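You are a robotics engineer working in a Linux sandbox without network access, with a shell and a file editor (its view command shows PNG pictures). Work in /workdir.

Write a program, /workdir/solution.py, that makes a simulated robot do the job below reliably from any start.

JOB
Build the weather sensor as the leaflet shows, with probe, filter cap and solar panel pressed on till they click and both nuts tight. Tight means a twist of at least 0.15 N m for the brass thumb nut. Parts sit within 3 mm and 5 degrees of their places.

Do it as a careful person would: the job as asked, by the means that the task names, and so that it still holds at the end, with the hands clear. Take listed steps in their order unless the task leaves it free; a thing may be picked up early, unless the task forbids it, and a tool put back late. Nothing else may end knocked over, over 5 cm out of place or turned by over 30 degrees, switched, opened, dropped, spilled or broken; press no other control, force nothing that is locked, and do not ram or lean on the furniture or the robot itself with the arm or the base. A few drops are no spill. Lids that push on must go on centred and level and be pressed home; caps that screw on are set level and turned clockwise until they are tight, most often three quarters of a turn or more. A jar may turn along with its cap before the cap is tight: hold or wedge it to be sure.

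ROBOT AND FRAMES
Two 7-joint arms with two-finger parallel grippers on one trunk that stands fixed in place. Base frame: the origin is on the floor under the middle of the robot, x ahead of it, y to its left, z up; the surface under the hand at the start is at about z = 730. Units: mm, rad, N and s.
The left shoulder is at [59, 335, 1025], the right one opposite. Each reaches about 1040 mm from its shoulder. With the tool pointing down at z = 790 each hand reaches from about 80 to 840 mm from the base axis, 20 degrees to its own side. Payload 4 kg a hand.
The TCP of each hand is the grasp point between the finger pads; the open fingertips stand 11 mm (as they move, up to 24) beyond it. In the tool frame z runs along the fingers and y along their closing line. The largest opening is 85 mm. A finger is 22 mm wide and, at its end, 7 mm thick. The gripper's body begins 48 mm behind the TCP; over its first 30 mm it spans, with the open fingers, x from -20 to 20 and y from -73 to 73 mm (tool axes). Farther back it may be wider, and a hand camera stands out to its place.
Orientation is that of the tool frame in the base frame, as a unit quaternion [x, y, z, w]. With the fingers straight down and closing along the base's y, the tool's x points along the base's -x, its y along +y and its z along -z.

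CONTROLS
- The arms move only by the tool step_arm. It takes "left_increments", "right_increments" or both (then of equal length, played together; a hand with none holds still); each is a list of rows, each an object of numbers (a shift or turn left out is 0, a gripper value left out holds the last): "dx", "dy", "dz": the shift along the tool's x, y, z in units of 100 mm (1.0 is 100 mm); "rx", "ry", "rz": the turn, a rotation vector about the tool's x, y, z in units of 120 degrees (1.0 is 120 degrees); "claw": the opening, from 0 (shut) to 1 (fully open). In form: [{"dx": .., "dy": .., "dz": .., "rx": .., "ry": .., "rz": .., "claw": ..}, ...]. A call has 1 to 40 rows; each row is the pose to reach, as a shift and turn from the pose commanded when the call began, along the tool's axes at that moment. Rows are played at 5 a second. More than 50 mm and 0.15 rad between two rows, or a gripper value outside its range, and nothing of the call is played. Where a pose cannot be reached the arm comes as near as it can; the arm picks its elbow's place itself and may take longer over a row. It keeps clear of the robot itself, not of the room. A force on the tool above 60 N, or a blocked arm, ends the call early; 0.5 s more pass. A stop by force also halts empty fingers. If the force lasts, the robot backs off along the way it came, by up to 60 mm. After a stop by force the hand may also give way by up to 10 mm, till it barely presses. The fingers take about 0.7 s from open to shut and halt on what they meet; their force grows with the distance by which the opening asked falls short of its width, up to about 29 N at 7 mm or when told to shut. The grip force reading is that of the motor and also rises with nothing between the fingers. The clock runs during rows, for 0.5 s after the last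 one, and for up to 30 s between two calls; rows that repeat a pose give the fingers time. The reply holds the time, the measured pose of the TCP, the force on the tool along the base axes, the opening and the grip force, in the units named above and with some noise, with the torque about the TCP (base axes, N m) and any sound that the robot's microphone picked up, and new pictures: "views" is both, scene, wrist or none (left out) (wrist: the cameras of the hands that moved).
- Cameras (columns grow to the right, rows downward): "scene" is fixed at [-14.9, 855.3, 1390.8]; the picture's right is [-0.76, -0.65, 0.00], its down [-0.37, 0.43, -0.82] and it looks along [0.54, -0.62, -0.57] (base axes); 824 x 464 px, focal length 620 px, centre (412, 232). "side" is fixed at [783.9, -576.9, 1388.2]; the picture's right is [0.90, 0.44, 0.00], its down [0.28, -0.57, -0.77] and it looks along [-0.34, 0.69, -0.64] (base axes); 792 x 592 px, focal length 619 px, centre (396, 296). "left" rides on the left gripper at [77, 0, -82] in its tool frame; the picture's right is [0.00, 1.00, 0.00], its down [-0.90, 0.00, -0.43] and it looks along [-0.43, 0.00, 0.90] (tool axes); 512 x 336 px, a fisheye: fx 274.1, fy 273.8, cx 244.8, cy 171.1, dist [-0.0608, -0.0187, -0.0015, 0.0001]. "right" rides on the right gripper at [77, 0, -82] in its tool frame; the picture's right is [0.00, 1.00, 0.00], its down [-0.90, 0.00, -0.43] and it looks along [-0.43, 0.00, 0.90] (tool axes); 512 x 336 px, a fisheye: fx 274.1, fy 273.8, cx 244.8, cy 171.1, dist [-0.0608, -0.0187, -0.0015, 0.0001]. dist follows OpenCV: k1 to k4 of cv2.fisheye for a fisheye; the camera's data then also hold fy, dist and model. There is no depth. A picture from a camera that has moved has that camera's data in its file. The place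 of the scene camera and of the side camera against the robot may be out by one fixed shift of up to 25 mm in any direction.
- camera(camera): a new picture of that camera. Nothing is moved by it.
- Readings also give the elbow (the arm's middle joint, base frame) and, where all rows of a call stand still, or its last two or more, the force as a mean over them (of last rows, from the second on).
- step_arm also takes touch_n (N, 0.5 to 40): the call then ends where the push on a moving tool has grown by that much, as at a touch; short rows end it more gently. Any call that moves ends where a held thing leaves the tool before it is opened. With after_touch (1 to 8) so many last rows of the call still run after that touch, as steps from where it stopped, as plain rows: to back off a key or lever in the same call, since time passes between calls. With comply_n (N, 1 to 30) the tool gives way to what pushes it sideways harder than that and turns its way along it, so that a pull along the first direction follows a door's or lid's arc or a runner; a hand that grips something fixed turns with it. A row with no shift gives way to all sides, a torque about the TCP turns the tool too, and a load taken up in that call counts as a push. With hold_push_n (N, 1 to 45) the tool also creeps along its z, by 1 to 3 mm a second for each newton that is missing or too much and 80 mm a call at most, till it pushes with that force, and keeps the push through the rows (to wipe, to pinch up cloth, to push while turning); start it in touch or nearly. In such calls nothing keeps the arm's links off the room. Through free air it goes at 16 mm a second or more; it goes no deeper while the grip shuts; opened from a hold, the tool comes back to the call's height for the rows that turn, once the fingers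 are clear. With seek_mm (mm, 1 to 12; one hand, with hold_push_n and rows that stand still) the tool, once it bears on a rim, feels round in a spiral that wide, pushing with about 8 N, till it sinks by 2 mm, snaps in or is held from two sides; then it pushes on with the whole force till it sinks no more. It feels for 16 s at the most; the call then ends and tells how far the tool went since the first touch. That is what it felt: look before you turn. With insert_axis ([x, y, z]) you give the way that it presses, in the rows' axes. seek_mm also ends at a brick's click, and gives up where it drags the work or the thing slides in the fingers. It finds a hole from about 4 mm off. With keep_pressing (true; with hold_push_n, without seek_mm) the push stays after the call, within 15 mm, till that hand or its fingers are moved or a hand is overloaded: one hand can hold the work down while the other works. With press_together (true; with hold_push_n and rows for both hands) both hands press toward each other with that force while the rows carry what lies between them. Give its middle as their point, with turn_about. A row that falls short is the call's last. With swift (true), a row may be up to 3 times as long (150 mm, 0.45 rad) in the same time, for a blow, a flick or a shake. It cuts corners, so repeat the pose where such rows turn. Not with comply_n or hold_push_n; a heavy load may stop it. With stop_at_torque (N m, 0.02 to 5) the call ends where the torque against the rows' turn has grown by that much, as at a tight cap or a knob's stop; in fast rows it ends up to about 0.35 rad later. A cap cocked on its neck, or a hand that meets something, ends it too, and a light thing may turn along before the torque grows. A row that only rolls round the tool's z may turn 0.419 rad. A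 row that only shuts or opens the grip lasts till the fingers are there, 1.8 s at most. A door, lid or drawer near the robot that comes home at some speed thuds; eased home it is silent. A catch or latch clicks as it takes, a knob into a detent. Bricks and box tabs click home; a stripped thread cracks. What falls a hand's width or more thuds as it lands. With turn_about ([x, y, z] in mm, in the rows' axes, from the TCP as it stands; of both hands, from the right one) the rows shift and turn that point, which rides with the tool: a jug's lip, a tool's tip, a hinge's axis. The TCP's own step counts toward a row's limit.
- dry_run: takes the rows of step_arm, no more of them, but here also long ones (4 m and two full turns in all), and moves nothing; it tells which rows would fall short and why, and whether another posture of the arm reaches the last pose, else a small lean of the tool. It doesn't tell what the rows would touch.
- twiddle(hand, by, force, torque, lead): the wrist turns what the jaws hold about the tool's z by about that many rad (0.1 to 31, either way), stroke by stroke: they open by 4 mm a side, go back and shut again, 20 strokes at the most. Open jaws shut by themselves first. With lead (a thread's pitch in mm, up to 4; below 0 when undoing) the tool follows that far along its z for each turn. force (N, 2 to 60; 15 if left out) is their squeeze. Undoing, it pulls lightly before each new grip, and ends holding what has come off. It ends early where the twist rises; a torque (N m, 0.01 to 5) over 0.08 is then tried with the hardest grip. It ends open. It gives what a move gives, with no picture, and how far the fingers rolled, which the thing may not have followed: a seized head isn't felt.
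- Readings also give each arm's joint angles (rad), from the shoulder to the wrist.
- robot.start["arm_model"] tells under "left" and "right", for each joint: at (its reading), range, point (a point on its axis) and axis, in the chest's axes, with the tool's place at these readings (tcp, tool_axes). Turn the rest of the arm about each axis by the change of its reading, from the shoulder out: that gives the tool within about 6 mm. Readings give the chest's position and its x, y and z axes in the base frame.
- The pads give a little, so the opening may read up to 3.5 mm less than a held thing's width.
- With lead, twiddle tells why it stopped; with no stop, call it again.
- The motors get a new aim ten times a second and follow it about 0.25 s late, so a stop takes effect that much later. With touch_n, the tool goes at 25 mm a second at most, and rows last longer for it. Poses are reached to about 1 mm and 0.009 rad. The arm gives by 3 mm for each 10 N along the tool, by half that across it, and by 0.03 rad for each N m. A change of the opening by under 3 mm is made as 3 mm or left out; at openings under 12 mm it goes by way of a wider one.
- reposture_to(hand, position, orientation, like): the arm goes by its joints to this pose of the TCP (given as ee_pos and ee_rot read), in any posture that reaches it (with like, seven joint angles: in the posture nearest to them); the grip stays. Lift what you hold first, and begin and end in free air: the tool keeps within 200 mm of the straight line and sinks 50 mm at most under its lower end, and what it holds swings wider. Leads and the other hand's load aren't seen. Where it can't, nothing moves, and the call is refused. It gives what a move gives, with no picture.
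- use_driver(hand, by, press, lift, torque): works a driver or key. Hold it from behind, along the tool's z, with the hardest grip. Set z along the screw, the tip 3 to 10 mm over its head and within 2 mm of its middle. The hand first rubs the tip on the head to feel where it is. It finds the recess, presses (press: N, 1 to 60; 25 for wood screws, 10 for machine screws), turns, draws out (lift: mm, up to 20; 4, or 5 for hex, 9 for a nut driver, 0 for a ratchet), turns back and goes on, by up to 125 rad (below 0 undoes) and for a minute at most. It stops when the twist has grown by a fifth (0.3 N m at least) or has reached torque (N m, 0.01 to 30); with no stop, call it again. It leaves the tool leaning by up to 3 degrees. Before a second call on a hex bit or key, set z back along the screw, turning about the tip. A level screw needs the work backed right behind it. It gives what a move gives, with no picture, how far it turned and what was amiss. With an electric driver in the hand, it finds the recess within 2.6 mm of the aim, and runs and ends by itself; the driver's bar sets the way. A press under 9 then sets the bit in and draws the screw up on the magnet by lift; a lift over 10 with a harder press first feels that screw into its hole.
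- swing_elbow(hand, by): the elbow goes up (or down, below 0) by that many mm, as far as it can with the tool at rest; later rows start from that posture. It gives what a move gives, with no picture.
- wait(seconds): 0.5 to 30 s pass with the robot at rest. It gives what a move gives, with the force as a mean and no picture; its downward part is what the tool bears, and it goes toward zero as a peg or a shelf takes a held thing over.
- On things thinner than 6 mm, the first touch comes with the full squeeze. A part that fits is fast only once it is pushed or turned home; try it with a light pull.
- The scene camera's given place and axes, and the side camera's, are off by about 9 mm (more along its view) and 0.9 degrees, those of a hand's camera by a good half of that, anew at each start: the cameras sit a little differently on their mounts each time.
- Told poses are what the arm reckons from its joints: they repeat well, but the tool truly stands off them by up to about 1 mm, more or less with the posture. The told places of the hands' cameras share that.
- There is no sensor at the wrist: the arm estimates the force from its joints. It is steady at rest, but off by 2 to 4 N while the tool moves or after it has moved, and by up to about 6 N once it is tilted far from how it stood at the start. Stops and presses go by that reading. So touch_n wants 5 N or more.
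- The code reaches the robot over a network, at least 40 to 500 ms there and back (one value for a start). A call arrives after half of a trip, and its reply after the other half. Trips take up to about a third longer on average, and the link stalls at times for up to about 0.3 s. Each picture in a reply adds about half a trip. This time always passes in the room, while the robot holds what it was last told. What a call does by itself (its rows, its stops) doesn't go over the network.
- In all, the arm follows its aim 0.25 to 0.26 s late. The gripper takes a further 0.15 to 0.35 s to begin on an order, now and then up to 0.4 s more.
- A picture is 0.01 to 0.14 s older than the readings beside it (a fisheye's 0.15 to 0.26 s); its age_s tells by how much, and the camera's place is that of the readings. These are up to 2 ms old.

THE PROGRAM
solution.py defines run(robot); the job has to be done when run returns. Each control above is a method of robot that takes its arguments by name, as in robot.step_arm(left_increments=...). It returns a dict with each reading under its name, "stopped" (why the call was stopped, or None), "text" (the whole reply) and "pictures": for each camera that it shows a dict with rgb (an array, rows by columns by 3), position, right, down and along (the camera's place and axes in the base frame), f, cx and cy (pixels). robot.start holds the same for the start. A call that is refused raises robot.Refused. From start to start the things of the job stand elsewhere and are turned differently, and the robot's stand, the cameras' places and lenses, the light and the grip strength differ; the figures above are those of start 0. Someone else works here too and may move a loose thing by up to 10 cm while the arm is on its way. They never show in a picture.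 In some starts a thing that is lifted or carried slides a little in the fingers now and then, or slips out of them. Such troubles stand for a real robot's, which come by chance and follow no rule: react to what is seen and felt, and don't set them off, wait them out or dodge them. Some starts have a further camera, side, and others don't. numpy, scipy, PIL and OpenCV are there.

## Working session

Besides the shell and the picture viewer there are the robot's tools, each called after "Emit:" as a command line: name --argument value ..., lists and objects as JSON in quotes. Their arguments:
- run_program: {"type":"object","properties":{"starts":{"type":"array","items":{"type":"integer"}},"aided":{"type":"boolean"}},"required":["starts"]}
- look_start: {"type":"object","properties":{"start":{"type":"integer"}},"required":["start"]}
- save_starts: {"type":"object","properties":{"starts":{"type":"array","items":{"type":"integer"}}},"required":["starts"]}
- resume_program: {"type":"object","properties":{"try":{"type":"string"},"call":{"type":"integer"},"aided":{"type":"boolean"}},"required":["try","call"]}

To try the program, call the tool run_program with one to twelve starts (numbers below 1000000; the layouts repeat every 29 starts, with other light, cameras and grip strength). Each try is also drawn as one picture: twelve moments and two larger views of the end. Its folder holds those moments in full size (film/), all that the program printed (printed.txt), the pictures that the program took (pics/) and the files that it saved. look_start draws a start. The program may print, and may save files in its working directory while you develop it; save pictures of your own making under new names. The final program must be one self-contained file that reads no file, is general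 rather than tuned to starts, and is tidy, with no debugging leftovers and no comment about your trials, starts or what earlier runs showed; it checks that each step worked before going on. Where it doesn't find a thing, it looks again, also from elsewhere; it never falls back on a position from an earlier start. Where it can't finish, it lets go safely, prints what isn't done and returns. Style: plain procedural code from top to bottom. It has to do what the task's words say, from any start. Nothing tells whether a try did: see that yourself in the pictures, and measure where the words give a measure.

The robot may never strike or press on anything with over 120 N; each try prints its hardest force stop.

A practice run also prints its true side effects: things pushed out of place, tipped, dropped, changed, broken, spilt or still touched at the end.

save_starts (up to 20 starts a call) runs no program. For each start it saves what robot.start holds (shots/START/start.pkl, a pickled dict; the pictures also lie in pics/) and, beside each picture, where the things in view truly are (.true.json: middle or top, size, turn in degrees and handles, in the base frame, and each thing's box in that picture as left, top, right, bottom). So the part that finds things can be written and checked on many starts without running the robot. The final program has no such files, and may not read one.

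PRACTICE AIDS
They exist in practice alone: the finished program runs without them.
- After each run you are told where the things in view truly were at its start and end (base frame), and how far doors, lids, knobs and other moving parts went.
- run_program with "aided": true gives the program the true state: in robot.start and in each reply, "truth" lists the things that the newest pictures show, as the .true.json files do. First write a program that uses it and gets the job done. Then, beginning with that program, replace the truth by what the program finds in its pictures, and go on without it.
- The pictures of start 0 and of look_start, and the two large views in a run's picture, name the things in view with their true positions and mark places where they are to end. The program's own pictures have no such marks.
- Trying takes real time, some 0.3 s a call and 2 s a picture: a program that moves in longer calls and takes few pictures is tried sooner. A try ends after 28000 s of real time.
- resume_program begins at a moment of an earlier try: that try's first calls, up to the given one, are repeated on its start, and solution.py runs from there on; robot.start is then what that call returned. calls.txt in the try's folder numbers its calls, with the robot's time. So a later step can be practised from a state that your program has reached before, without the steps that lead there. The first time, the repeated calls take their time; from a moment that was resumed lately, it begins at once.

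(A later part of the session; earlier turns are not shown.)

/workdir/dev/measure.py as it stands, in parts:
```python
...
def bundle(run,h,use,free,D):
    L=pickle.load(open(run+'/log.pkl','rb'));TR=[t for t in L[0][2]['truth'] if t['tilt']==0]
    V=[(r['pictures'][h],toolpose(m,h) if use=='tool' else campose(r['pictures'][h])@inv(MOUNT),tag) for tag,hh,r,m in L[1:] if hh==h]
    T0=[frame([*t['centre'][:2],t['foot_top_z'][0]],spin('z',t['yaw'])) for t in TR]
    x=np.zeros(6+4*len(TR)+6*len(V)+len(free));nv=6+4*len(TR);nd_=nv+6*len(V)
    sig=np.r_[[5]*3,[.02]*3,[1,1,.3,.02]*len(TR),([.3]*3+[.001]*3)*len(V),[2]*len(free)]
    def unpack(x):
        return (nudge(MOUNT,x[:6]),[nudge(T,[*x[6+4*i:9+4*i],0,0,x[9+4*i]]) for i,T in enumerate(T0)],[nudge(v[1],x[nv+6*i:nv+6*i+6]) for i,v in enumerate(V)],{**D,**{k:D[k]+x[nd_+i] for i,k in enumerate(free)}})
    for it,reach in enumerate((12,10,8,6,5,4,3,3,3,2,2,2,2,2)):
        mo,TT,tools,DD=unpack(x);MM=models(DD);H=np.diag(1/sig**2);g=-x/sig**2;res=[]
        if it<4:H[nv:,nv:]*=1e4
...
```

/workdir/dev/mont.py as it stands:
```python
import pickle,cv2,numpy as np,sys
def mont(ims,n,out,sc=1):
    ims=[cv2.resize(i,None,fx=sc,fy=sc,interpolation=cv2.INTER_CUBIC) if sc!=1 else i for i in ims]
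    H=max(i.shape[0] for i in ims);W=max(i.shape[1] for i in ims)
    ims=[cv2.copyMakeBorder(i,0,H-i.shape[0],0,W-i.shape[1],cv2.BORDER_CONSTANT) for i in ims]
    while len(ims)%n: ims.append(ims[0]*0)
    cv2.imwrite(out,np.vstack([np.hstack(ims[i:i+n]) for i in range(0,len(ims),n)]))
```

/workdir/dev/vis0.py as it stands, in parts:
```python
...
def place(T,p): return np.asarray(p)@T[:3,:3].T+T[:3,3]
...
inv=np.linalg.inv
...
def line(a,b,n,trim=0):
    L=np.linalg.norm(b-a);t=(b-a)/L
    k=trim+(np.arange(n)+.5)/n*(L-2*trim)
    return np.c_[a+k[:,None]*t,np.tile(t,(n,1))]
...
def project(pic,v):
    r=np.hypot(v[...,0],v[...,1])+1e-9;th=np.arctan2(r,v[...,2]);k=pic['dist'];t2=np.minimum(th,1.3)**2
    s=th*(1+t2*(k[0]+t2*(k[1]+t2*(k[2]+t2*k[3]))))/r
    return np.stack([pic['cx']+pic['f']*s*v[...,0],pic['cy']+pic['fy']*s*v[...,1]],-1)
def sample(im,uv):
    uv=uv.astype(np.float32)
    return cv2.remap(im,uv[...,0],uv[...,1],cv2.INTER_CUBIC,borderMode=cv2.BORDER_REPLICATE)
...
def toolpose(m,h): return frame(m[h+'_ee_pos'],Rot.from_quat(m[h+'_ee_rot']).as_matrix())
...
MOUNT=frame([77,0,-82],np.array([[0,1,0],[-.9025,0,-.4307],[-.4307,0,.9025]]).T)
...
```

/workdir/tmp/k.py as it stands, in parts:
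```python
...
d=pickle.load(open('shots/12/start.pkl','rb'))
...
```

View /workdir/tmp/a.png

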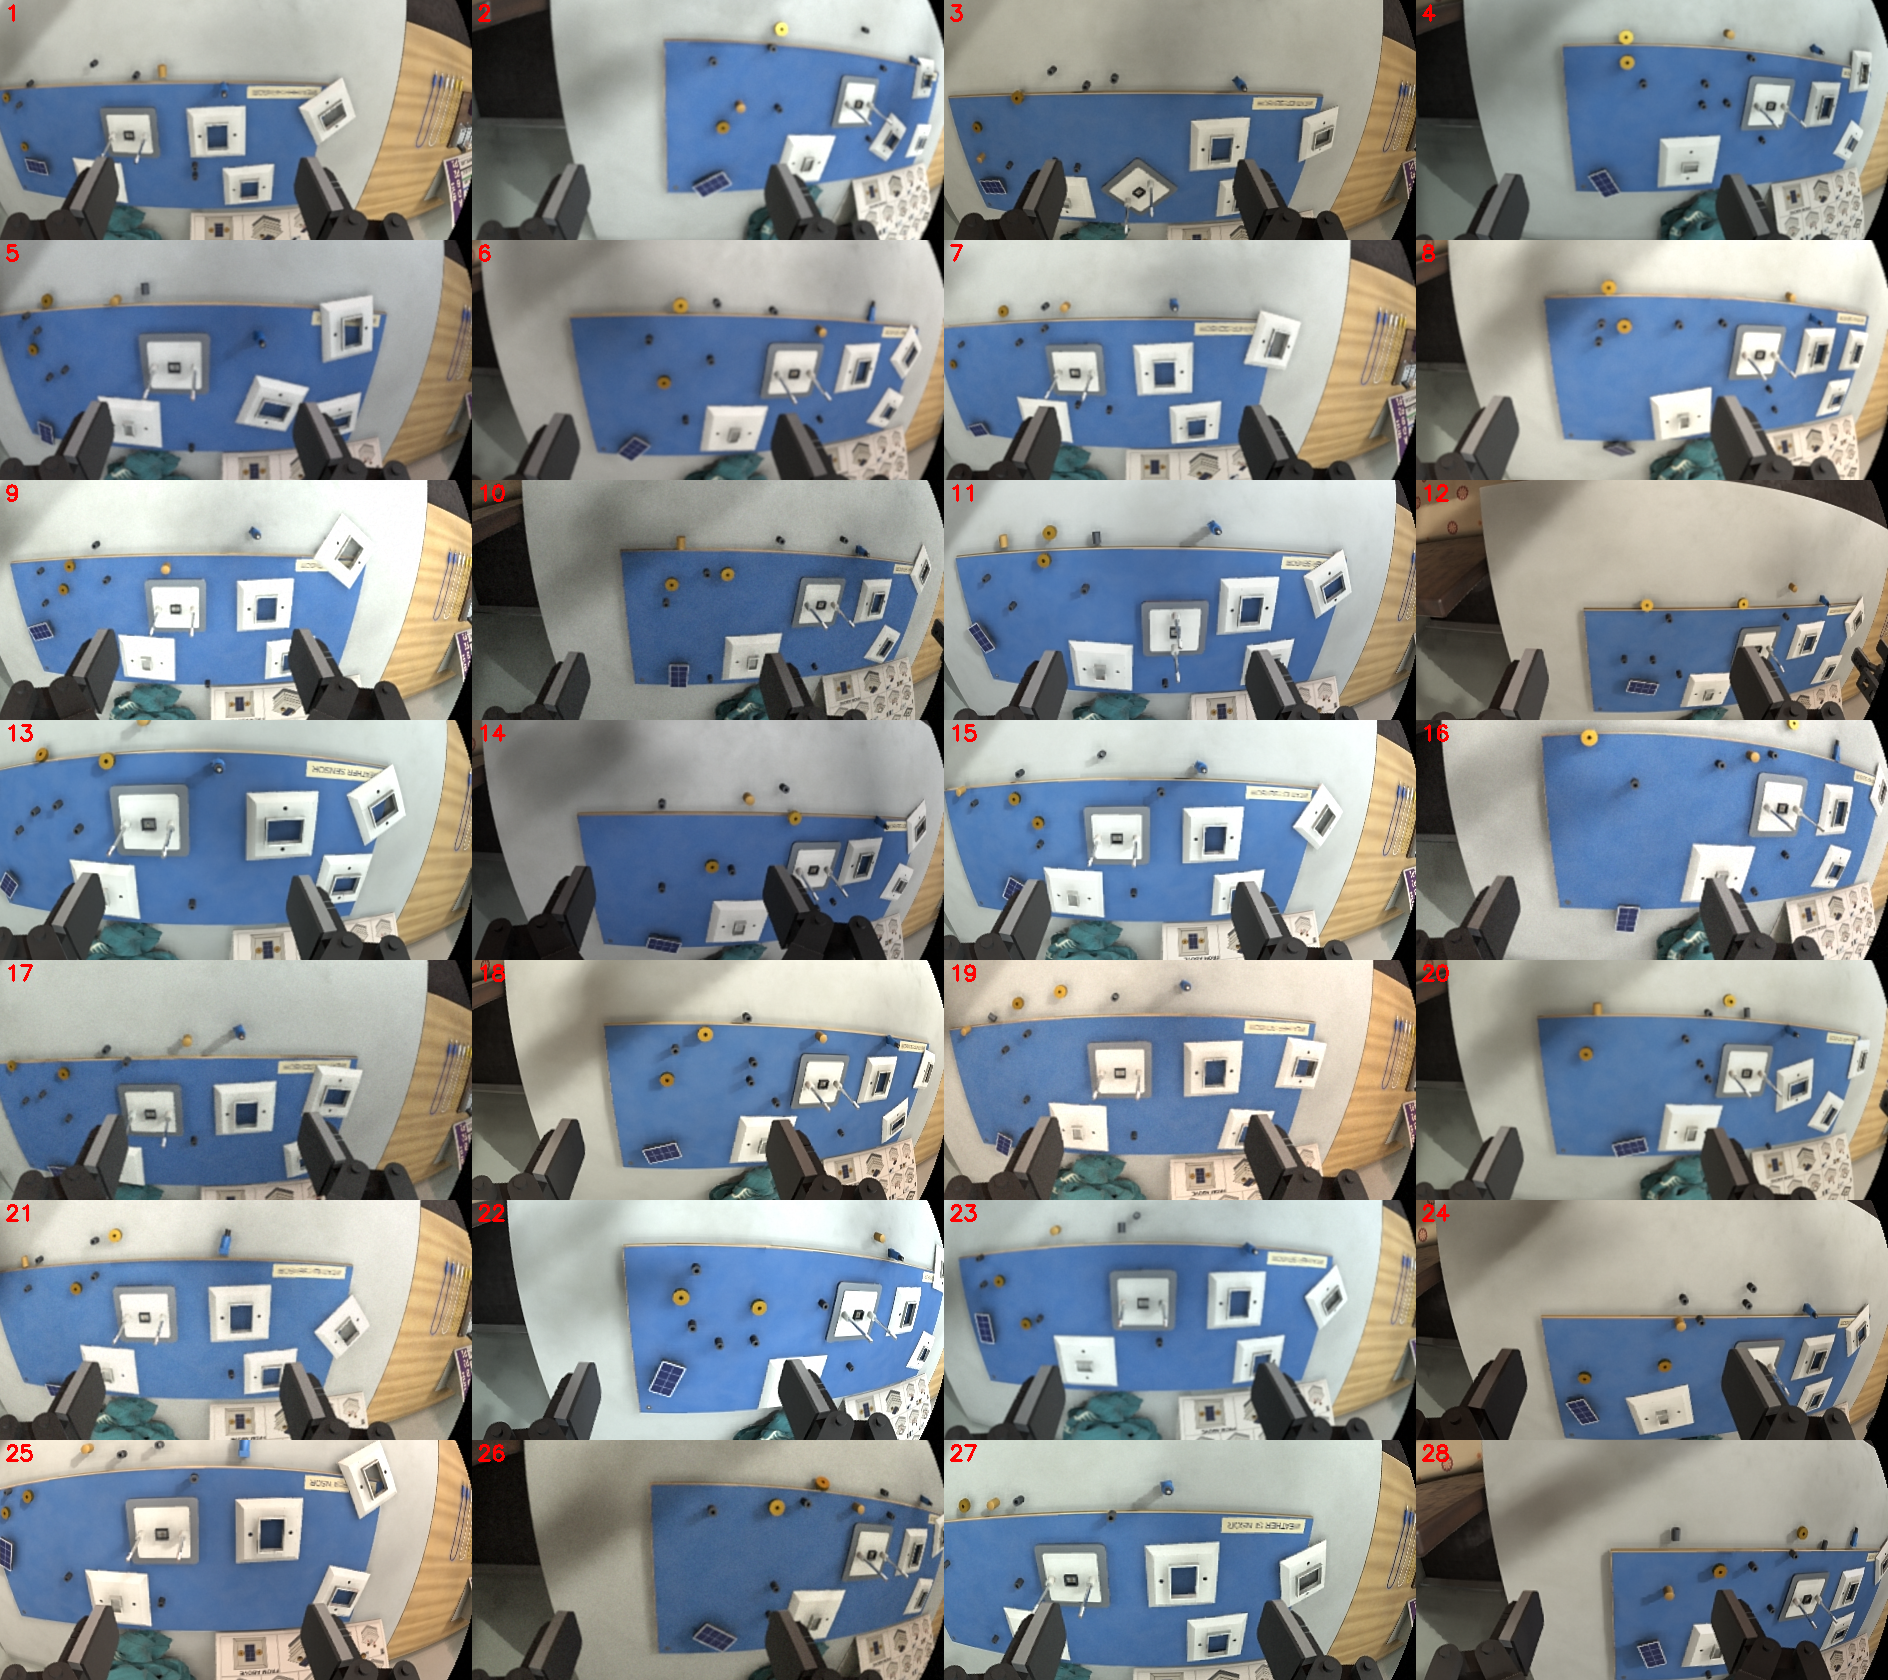

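```bash
cd /workdir; mkdir -p src; cat > src/10_geometry.py <<'E'
import math

import cv2
import numpy as np
from numpy.linalg import inv, norm
from scipy.spatial.transform import Rotation

# ---------------------------------------------------------------- geometry
# A pose is a 4 x 4 matrix. Lengths are in mm.

UP = np.array([0.0, 0.0, 1.0])


def frame(at=(0, 0, 0), axes=np.eye(3)):
    pose = np.eye(4)
    pose[:3, :3], pose[:3, 3] = axes, at
    return pose


def shift(x=0.0, y=0.0, z=0.0):
    return frame((x, y, z))


def turn(axis, degrees):
    vector = np.eye(3)["xyz".index(axis)] * math.radians(degrees)
    return frame(axes=cv2.Rodrigues(vector)[0])


def from_step(step):
    """The pose that a shift and a rotation vector (six numbers) stand for."""
    return frame(step[:3], cv2.Rodrigues(np.array(step[3:], float))[0])


def to_step(pose):
    return np.r_[pose[:3, 3], Rotation.from_matrix(pose[:3, :3]).as_rotvec()]


def carry(pose, points):
    return np.asarray(points) @ pose[:3, :3].T + pose[:3, 3]


def unit(vectors):
    return vectors / (norm(vectors, axis=-1, keepdims=True) + 1e-12)


def angle(a, b):
    """Degrees between two unit vectors."""
    return math.degrees(math.acos(min(1.0, max(-1.0, float(a @ b)))))


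def heading(pose):
    return math.degrees(math.atan2(pose[1, 0], pose[0, 0]))


E
cat > src/50_motion.py <<'E'
# ---------------------------------------------------------------- the arms

HANDS = {"left": 1, "right": -1}
UPPER_ARM, FOREARM, WRIST_TO_TCP = 420.8, 314.4, 309.5
TRAVEL_Z = TABLE_Z + 185


def shoulder(job, hand):
    points = np.array(job["robot"].start["arm_model"][hand]["point"])
    return np.r_[points[0, :2], points[1, 2]] + job["robot"].start["chest position"]


def arm_frame(job, hand, at, pointing):
    """With the elbow up: the first six joint angles, and the tool's axes where the seventh is zero."""
    wrist = at - WRIST_TO_TCP * pointing - shoulder(job, hand)
    span, bearing = norm(wrist), math.atan2(wrist[1], wrist[0])
    bend = math.acos(np.clip((span ** 2 - UPPER_ARM ** 2 - FOREARM ** 2) / (2 * UPPER_ARM * FOREARM), -1, 1))
    dip = math.acos(wrist[2] / span) - math.atan2(FOREARM * math.sin(bend), UPPER_ARM + FOREARM * math.cos(bend))
    forearm = turn("z", math.degrees(bearing)) @ turn("y", math.degrees(dip + bend))
    x, y, z = pointing @ forearm[:3, :3]
    twist, flex = math.atan2(y, x), math.atan2(math.hypot(x, y), z)
    axes = forearm @ turn("z", math.degrees(twist)) @ turn("y", math.degrees(flex)) @ turn("z", 180)
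    return [-HANDS[hand] * bearing, dip, 0.0, bend, HANDS[hand] * twist, flex], axes


def posture(job, hand, tool):
    joints, axes = arm_frame(job, hand, tool[:3, 3], tool[:3, 2])
    return np.array(joints + [HANDS[hand] * math.radians(heading(axes.T @ tool))])


def stance(job, hand, at, roll, pointing=-UP, least_bend=0.55):
    """The tool pose at a point with the seventh joint at roll, leaning outward as far as the reach asks."""
    at = np.array(at, float)
    outward = unit((at - shoulder(job, hand)) * [1, 1, 0])
    for lean in np.arange(0, 1.2, 0.01):
        joints, axes = arm_frame(job, hand, at, unit(pointing + lean * outward))
        if joints[3] >= least_bend:
            break
    return frame(at) @ axes @ turn("z", HANDS[hand] * math.degrees(roll))


def tool_pose(job, hand):
    reply = job["reply"]
    return frame(reply[hand + "_ee_pos"], Rotation.from_quat(reply[hand + "_ee_rot"]).as_matrix())


def play(job, hand, poses, opening=None, **options):
    """Send the tool through poses, one row each, and keep track of the pose that is commanded."""
    rows = []
    for pose in poses:
        step = to_step(inv(job["aim"][hand]) @ pose) / np.repeat([100, math.radians(120)], 3)
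        rows.append(dict(zip(("dx", "dy", "dz", "rx", "ry", "rz"), step.tolist())))
    if opening is not None:
        rows[0]["claw"] = float(np.clip(opening / 85, 0, 1))
    reply = job["reply"] = job["robot"].step_arm(**{hand + "_increments": rows}, **options)
    off = to_step(inv(poses[-1]) @ tool_pose(job, hand))
    strayed = norm(off[:3]) > 2.5 or norm(off[3:]) > 0.02 or "out of reach" in reply["text"]
    job["aim"][hand] = tool_pose(job, hand) if reply["stopped"] or strayed else poses[-1]
    return reply


def between(start, end, pace=45.0):
    """Poses along a straight line, the end included, that are no further apart than a row may be."""
    step = to_step(inv(start) @ end)
    count = max(1, math.ceil(norm(step[:3]) / pace), math.ceil(norm(step[3:]) / 0.145))
    return [start @ from_step(step * (i + 1) / count) for i in range(count)]


def move(job, hand, way, pace=45.0, rest=0, views="none", **options):
    """Move along straight lines through the poses of way, in as many calls as it takes."""
    poses = []
    for start, end in zip([job["aim"][hand]] + way, way):
        poses += between(start, end, pace)
    poses += poses[-1:] * rest
    while poses:
        turned = [norm(to_step(inv(job["aim"][hand]) @ pose)[3:]) > 2.8 for pose in poses[:40]]
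        count = turned.index(True) if any(turned) else len(turned)
        now, poses = poses[:count], poses[count:]
        if play(job, hand, now, views="none" if poses else views, **options)["stopped"]:
            break
    return job["reply"]


def route(job, hand, goal):
    """A way to goal: up, across above everything on the table, and down."""
    start = job["aim"][hand]
    a, b = start[:3, 3], goal[:3, 3]
    ends = posture(job, hand, start), posture(job, hand, goal)
    least_bend = min(0.55, ends[0][3], ends[1][3])
    roll = job["reply"][hand + "_joint angles"][6]
    ends[0][6] += 2 * math.pi * round((roll - ends[0][6]) / (2 * math.pi))
    high_a, high_b = (np.r_[p[:2], max(p[2], TRAVEL_Z)] for p in (a, b))
    dense = []
    for first, last, share_from, share_to in ((a, high_a, 0, 0), (high_a, high_b, 0, 1), (high_b, b, 1, 1)):
        for part in np.linspace(0, 1, 100 if share_to > share_from else 16)[1:]:
            share = share_from + part * (share_to - share_from)
            pointing = unit((1 - share) * start[:3, 2] + share * goal[:3, 2])
            roll = (1 - share) * ends[0][6] + share * ends[1][6]
            dense.append(stance(job, hand, first + part * (last - first), roll, pointing, least_bend - 0.01))
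    way = [start]
    for pose, following in zip(dense, dense[1:] + [goal]):
        if len(between(way[-1], following)) > 1:
            way.append(pose)
    return way[1:] + [goal]


def rest_pose(job, hand, roll):
    return stance(job, hand, shoulder(job, hand) + [370, 70 * HANDS[hand], -30], roll)


def reposture(job, hand, goal):
    job["reply"] = job["robot"].reposture_to(
        hand=hand, position=goal[:3, 3].tolist(), orientation=Rotation.from_matrix(goal[:3, :3]).as_quat().tolist(),
        like=posture(job, hand, goal).tolist())
    job["aim"][hand] = tool_pose(job, hand) if job["reply"]["stopped"] else goal


E
cat src/10_geometry.py > solution.py; echo "TABLE_Z=730" >> solution.py; cat src/50_motion.py >> solution.py; cat >> solution.py <<'E'
import pickle,time
def extra(r): return [l for l in r['text'].split('\n') if not l.startswith(('left_','right_','chest','time')) and 'joints allow' not in l]
def run(robot):
    job=dict(robot=robot,reply=robot.start);job['aim']={h:tool_pose(job,h) for h in HANDS}
    log=[('start','left',robot.start,robot.start)]
    def look(h,g,tag):
        t=time.time()
        r=move(job,h,route(job,h,g),rest=1,views='wrist');log.append((tag,h,r,r))
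        print(tag,h,g[:3,3].round(),to_step(inv(g)@tool_pose(job,h)).round(3),np.round(r[h+'_joint angles']-posture(job,h,g),2),r['time'],round(time.time()-t,1),extra(r))
    for h in HANDS:
        g=rest_pose(job,h,2.3);reposture(job,h,g);print(h,np.round(job['reply'][h+'_joint angles']-posture(job,h,g),2),job['reply']['time'])
    B=np.array([615,125,930])
    for h,V in (('right',[(-110,-320,2.4,0),(-110,-130,2.2,0),(0,-200,1.2,0),(0,-140,0.3,.3),(0,-330,0,.3)]),('left',[(-110,330,2.4,0),(-110,60,2.2,0),(0,190,1.2,0),(0,40,0.3,.3),(0,330,0,.3)])):
        for u,v,roll,lean in V:
            look(h,stance(job,h,B+[u,v,0],roll,unit(np.array([lean,0,-1]))),'survey')
        move(job,h,route(job,h,rest_pose(job,h,0)))
    T=shift(520,-130,930)@turn('z',-90)@turn('y',180)
    move(job,'right',route(job,'right',T))
    look('left',shift(520,60,960)@turn('z',-90)@turn('y',-40)@turn('y',180),'hand')
    for w in (20,):
        move(job,'right',[T],opening=w);r=robot.camera(camera='left');log.append(('hand','left',r,job['reply']))
    T=shift(520,-130,930)@turn('z',-180)@turn('y',180)
    move(job,'right',route(job,'right',T),rest=2);r=robot.camera(camera='left');log.append(('hand','left',r,job['reply']))
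    T=shift(520,-130,930)@turn('z',-270)@turn('y',180)
    move(job,'right',route(job,'right',T),rest=2,opening=50);r=robot.camera(camera='left');log.append(('hand','left',r,job['reply']))
    T=shift(560,-230,800)@turn('z',-270)@turn('y',180)
    move(job,'right',route(job,'right',T))
    for w in (0,15,30,45,60,72,85):
        move(job,'right',[shift(z=-25)@T],opening=w,rest=4)
        r=move(job,'right',[shift(z=-55)@T],pace=1,touch_n=5)
        print(w,r['right_opening'],r['right_ee_pos'],r['right_force'],r['stopped'],extra(r))
    r=move(job,'right',[T],rest=1);print(r['right_ee_pos'])
    pickle.dump(log,open('log.pkl','wb'))
E
```

```text
(no output)
```

Emit:
run_program --starts '[0]' --aided true

```text
start 0: the program ran to its end; ended at 102 s after 38 calls; force stops 0; side effects: none; picture: runs/005_start0/film.png
truly, at the start (base frame, mm): shield foot middle [563.0, 135.0, 794.0], turned -90.0 degrees; louvre plate middle [563.0, 310.0, 752.0], turned -87.0 degrees; louvre spacer middle [538.0, 213.0, 750.0], turned -7.0 degrees; louvre spacer middle [590.0, -32.0, 750.0], turned -105.0 degrees; louvre plate middle [540.0, 551.0, 750.0], turned 122.0 degrees; louvre spacer middle [459.0, 50.0, 750.0], turned -67.0 degrees; louvre spacer middle [577.0, 31.0, 750.0], turned 77.0 degrees; louvre plate middle [703.0, 385.0, 752.0], turned -85.0 degrees; louvre spacer middle [526.0, -60.0, 750.0], turned -141.0 degrees; louvre spacer middle [485.0, 102.0, 750.0], turned 155.0 degrees; shield roof middle [703.0, 35.0, 754.0], turned -93.0 degrees; humidity probe middle [446.0, 277.0, 752.0], turned 63.0 degrees; filter cap middle [463.0, -178.0, 751.0], turned -101.0 degrees; brass thumb nut middle [493.0, -143.0, 748.0], turned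 175.0 degrees; brass thumb nut middle [616.0, -100.0, 748.0], turned -96.0 degrees; solar panel middle [805.0, -133.0, 744.0], turned -40.0 degrees
truly, at the end (base frame, mm): shield foot middle [563.0, 135.0, 794.0], turned -90.0 degrees; louvre plate middle [563.0, 310.0, 752.0], turned -87.0 degrees; louvre spacer middle [538.0, 213.0, 750.0], turned -7.0 degrees; louvre spacer middle [590.0, -32.0, 750.0], turned -105.0 degrees; louvre plate middle [540.0, 551.0, 750.0], turned 122.0 degrees; louvre spacer middle [459.0, 50.0, 750.0], turned -67.0 degrees; louvre spacer middle [577.0, 31.0, 750.0], turned 77.0 degrees; louvre plate middle [703.0, 385.0, 752.0], turned -85.0 degrees; louvre spacer middle [526.0, -60.0, 750.0], turned -141.0 degrees; louvre spacer middle [485.0, 102.0, 750.0], turned 155.0 degrees; shield roof middle [703.0, 35.0, 754.0], turned -93.0 degrees; humidity probe middle [446.0, 277.0, 752.0], turned 63.0 degrees; filter cap middle [463.0, -178.0, 751.0], turned -101.0 degrees; brass thumb nut middle [493.0, -143.0, 748.0], turned 175.0 degrees; brass thumb nut middle [616.0, -100.0, 748.0], turned -96.0 degrees; solar panel middle [805.0, -133.0, 744.0], turned -40.0 degrees
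 the row's line, as far along as the tool got ["stopped in row 15 (right hand): the force on the tool changed by as much as was asked; the commanded pose now lies on the row's line, as far along as the tool got"]
15 14.7 [560.1, -230.0, 765.1] [0.9, 1.7, 0.7] stopped in row 14 (right hand): the force on the tool changed by as much as was asked; the commanded pose now lies on the row's line, as far along as the tool got ["stopped in row 14 (right hand): the force on the tool changed by as much as was asked; the commanded pose now lies on the row's line, as far along as the tool got"]
30 30.1 [559.4, -230.0, 764.3] [0.8, -0.6, 0.6] stopped in row 14 (right hand): the force on the tool changed by as much as was asked; the commanded pose now lies on the row's line, as far along as the tool got ["stopped in row 14 (right hand): the force on the tool changed by as much as was asked; the commanded pose now lies on the row's line, as far along as the tool got"]
45 44.8 [560.9, -229.6, 762.6] [0.4, -0.8, 1.7] stopped in row 17 (right hand): the force on the tool changed by as much as was asked; the commanded pose now lies on the row's line, as far along as the tool got ["stopped in row 17 (right hand): the force on the tool changed by as much as was asked; the commanded pose now lies on the row's line, as far along as the tool got"]
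60 60.0 [560.4, -230.3, 759.9] [0.8, 2.1, 0.4] stopped in row 19 (right hand): the force on the tool changed by as much as was asked; the commanded pose now lies on the row's line, as far along as the tool got ["stopped in row 19 (right hand): the force on the tool changed by as much as was asked; the commanded pose now lies on the row's line, as far along as the tool got"]
72 72.0 [559.4, -230.6, 756.6] [1.6, 0.3, 1.2] stopped in row 21 (right hand): the force on the tool changed by as much as was asked; the commanded pose now lies on the row's line, as far along as the tool got ["stopped in row 21 (right hand): the force on the tool changed by as much as was asked; the commanded pose now lies on the row's line, as far along as the tool got"]
85 85.1 [559.9, -229.1, 751.9] [1.9, 0.7, 1.3] stopped in row 26 (right hand): the force on the tool changed by as much as was asked; the commanded pose now lies on the row's line, as far along as the tool got ["stopped in row 26 (right hand): the force on the tool changed by as much as was asked; the commanded pose now lies on the row's line, as far along as the tool got"]
[559.7, -230.6, 799.9]
```

```bash
cd /workdir; cut -c1-250 runs/005_start0/printed.txt | head -14
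```

```text
left [-0.02  0.   -0.02  0.    0.01 -0.   -0.01] 3.1
right [-0. -0.  0.  0.  0.  0.  0.] 6.1
survey right [ 505. -195.  930.] [0.213 0.674 0.3   0.003 0.003 0.001] [-0.13  0.02 -0.19 -0.01  0.1   0.01 -0.09] 8.4 5.0 []
survey right [505.  -5. 930.] [-0.003  0.316  0.2   -0.002 -0.002  0.004] [-0.13  0.02 -0.25 -0.    0.17  0.01 -0.12] 10.7 4.0 []
survey right [615. -75. 930.] [-0.224  0.387  0.2   -0.     0.006  0.002] [ 0.02 -0.    0.05  0.01 -0.04 -0.01  0.03] 13.8 5.4 []
survey right [615. -15. 930.] [ 0.209 -0.228 -0.441  0.004  0.005 -0.001] [ 0.16  0.    0.3   0.01 -0.27 -0.01  0.18] 16.0 4.5 []
survey right [ 615. -205.  930.] [-0.313 -0.002 -0.402  0.002 -0.     0.002] [ 0.26  0.01  0.4   0.01 -0.33  0.01  0.27] 18.3 4.3 []
survey left [505. 455. 930.] [-0.539 -0.489  0.4   -0.003 -0.004  0.   ] [-0.    0.   -0.01  0.    0.01 -0.   -0.  ] 22.6 4.5 []
survey left [505. 185. 930.] [ 0.609 -0.67  -0.2    0.001 -0.002  0.   ] [-0.11  0.01 -0.17 -0.    0.09  0.   -0.08] 25.2 4.6 []
survey left [615. 315. 930.] [-0.511  0.242  0.5   -0.001 -0.002  0.   ] [ 0.09  0.    0.18  0.   -0.12  0.01  0.09] 28.5 5.7 []
survey left [615. 165. 930.] [ 0.344 -0.305  0.556  0.002 -0.003 -0.001] [ 0.25  0.02  0.4   0.01 -0.32  0.    0.25] 30.8 5.0 []
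survey left [615. 455. 930.] [-0.232  0.026  0.354 -0.002 -0.001 -0.   ] [ 0.34  0.03  0.54  0.01 -0.42  0.08  0.34] 33.6 4.6 []
hand left [520.  60. 960.] [-0.203 -0.1    0.692 -0.003  0.001 -0.004] [ 0.37  0.04  0.56  0.02 -0.24  0.22  0.16] 43.0 6.3 []
0 0.0 [559.8, -229.9, 764.9] [0.4, 0.2, 0.2] stopped in row 15 (right hand): the force on the tool changed by as much as was asked; the commanded pose now lies on the row's line, as far along as the tool got ["stopped in row 15 (right hand): the forc
```

```bash
cd /workdir; cat > dev/hand.py <<'E'
import sys;sys.path.insert(0,'dev')
from vis0 import *
from mont import mont
L=pickle.load(open('runs/005_start0/log.pkl','rb'));ims=[]
for tag,h,r,m in L:
    if tag!='hand':continue
    pic=r['pictures'][h];C=toolpose(m,'left')@MOUNT;T=toolpose(m,'right')
    a,z=np.meshgrid(np.arange(-130,130,1/1.8),np.arange(-260,40,1/1.8))
    ax=0 if abs(T[0,0])>.5 else 1
    P=np.zeros(a.shape+(3,));P[...,ax]=a;P[...,2]=z
    im=np.ascontiguousarray(sample(pic['rgb'],project(pic,place(inv(C)@T,P)))[:,:,::-1]);im=(255*(im/255)**.6).astype(np.uint8)
    for v in range(-120,130,20):
        x=int((v+130)*1.8);cv2.line(im,(x,0),(x,999),(0,200,0),1) if v%40==0 else None;cv2.putText(im,str(v),(x-10,535),0,.33,(0,0,255))
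    for v in range(-240,40,20):
        y=int((v+260)*1.8);cv2.line(im,(0,y),(999,y),(0,200,0),1) if v%40==0 else None;cv2.putText(im,str(v),(0,y+3),0,.33,(0,0,255))
    cv2.putText(im,'xy'[ax],(50,20),0,.8,(0,0,255));ims.append(im)
mont(ims,4,'tmp/a.png')
E
python3 dev/hand.py
```

```text
(no output)
```

View /workdir/tmp/a.png

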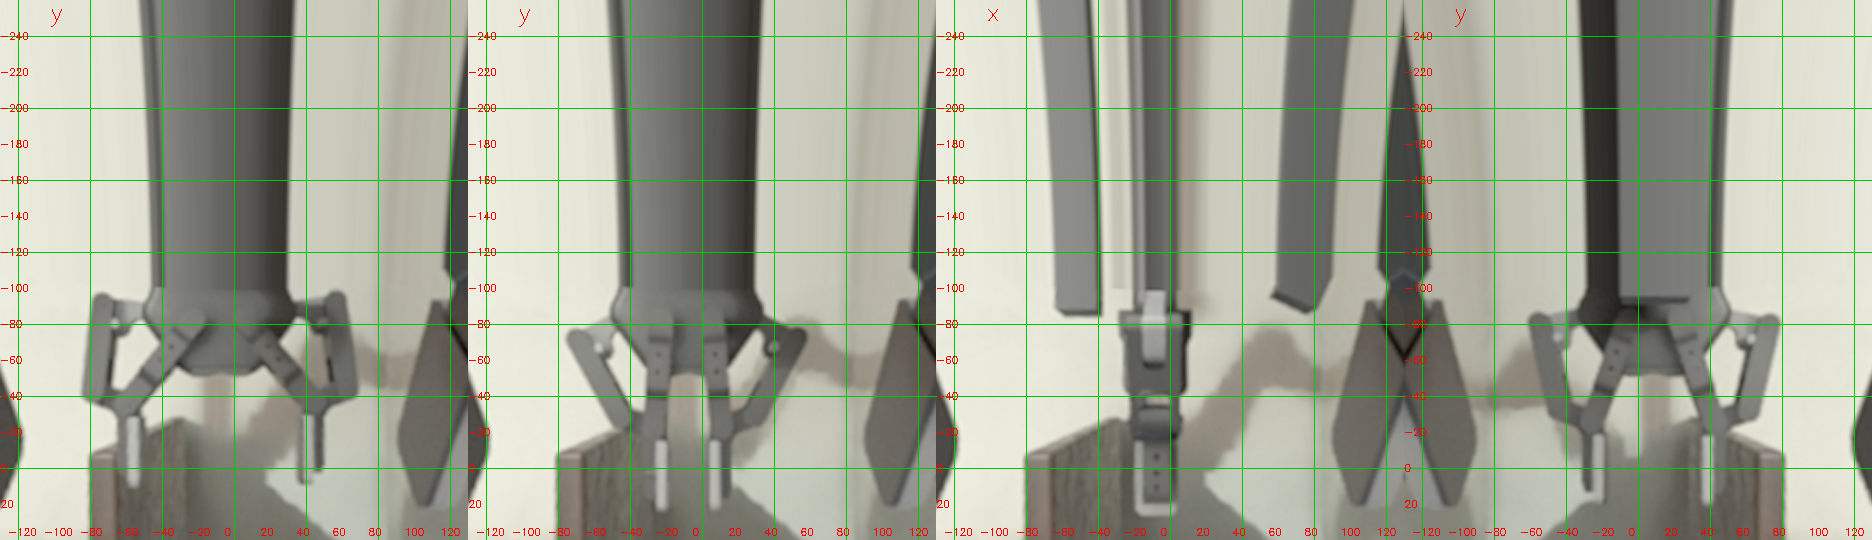

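```bash
cd /workdir; sed -i 's/\[370, 70 \* HANDS\[hand\], -30\]/[320, 40 * HANDS[hand], -10]/' src/50_motion.py
cat > dev/board0.py <<'E'
MOUNT=frame([77,0,-82],np.array([[0,1,0],[-.9025,0,-.4307],[-.4307,0,.9025]]).T)
def project(pic,v):
    r=np.hypot(v[...,0],v[...,1])+1e-9;th=np.arctan2(r,v[...,2]);k=pic['dist'];t2=np.minimum(th,1.3)**2
    s=th*(1+t2*(k[0]+t2*(k[1]+t2*(k[2]+t2*k[3]))))/r
    return np.stack([pic['cx']+pic['f']*s*v[...,0],pic['cy']+pic['fy']*s*v[...,1]],-1).astype(np.float32)
def board(d):
    x,y=np.meshgrid(np.arange(200,1100,4),np.arange(-800,900,4),indexing='ij');P=np.stack([x,y,x*0+741],-1);tot=0
    for h in HANDS:
        pic=d['pictures'][h];C=tool_pose(dict(reply=d),h)@MOUNT;u=project(pic,carry(inv(C),P))
        c=pic['rgb'].astype(np.float32);b=((c[...,2]-c[...,0])/(c.sum(2)+20)>.12)&(c[...,2]>1.15*c[...,1])
        tot=np.maximum(tot,cv2.remap(b.astype(np.float32),u[...,0],u[...,1],1))
    s=cv2.GaussianBlur(cv2.blur(tot,(210,80)),(0,0),2);return P[np.unravel_index(s.argmax(),s.shape)]
E
(cat src/10_geometry.py; echo "TABLE_Z=730"; cat src/50_motion.py dev/board0.py) > solution.py; cat >> solution.py <<'E'
import pickle,time
def extra(r): return [l for l in r['text'].split('\n') if not l.startswith(('left_','right_','chest','time')) and 'joints allow' not in l]
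def run(robot):
    job=dict(robot=robot,reply=robot.start);job['aim']={h:tool_pose(job,h) for h in HANDS}
    log=[('start','left',robot.start,robot.start)]
    def look(h,g,tag):
        r=move(job,h,route(job,h,g),rest=1,views='wrist');log.append((tag,h,r,r))
        if extra(r):print(tag,h,g[:3,3].round(),extra(r))
    for h in HANDS:
        g=rest_pose(job,h,2.3);reposture(job,h,g)
        if extra(job['reply']) or np.abs(job['reply'][h+'_joint angles']-posture(job,h,g)).max()>.3:print(h,job['reply']['text'])
    B=np.r_[board(robot.start)[:2],930]
    for h,V in (('right',[(-110,-300,2.4,0),(-110,-110,2.2,0),(0,-200,1.2,0),(0,-140,0.3,.3),(0,-310,0,.3)]),('left',[(-110,330,2.4,0),(-110,60,2.2,0),(0,190,1.2,0),(0,40,0.3,.3),(0,330,0,.3)])):
        for u,v,roll,lean in V:
            look(h,stance(job,h,B+[u,v,0],roll,unit(np.array([lean,0,-1]))),'survey')
        if h=='right':move(job,h,route(job,h,rest_pose(job,h,0)))
    pickle.dump(log,open('log.pkl','wb'))
E
python3 -c "
from solution import *
print([list(map(int,board(pickle.load(open(f'shots/{s}/start.pkl','rb')))[:2])) for s in range(29)])"
```

```text
[[624, 128], [668, 44], [624, 92], [672, 140], [628, 192], [624, 136], [672, 132], [680, 192], [616, 84], [668, 108], [632, 88], [628, 192], [720, 244], [620, 188], [616, 192], [620, 132], [628, 80], [716, 184], [624, 80], [624, 132], [628, 76], [620, 88], [672, 132], [628, 88], [672, 236], [624, 188], [628, 84], [728, 24], [712, 80]]
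```

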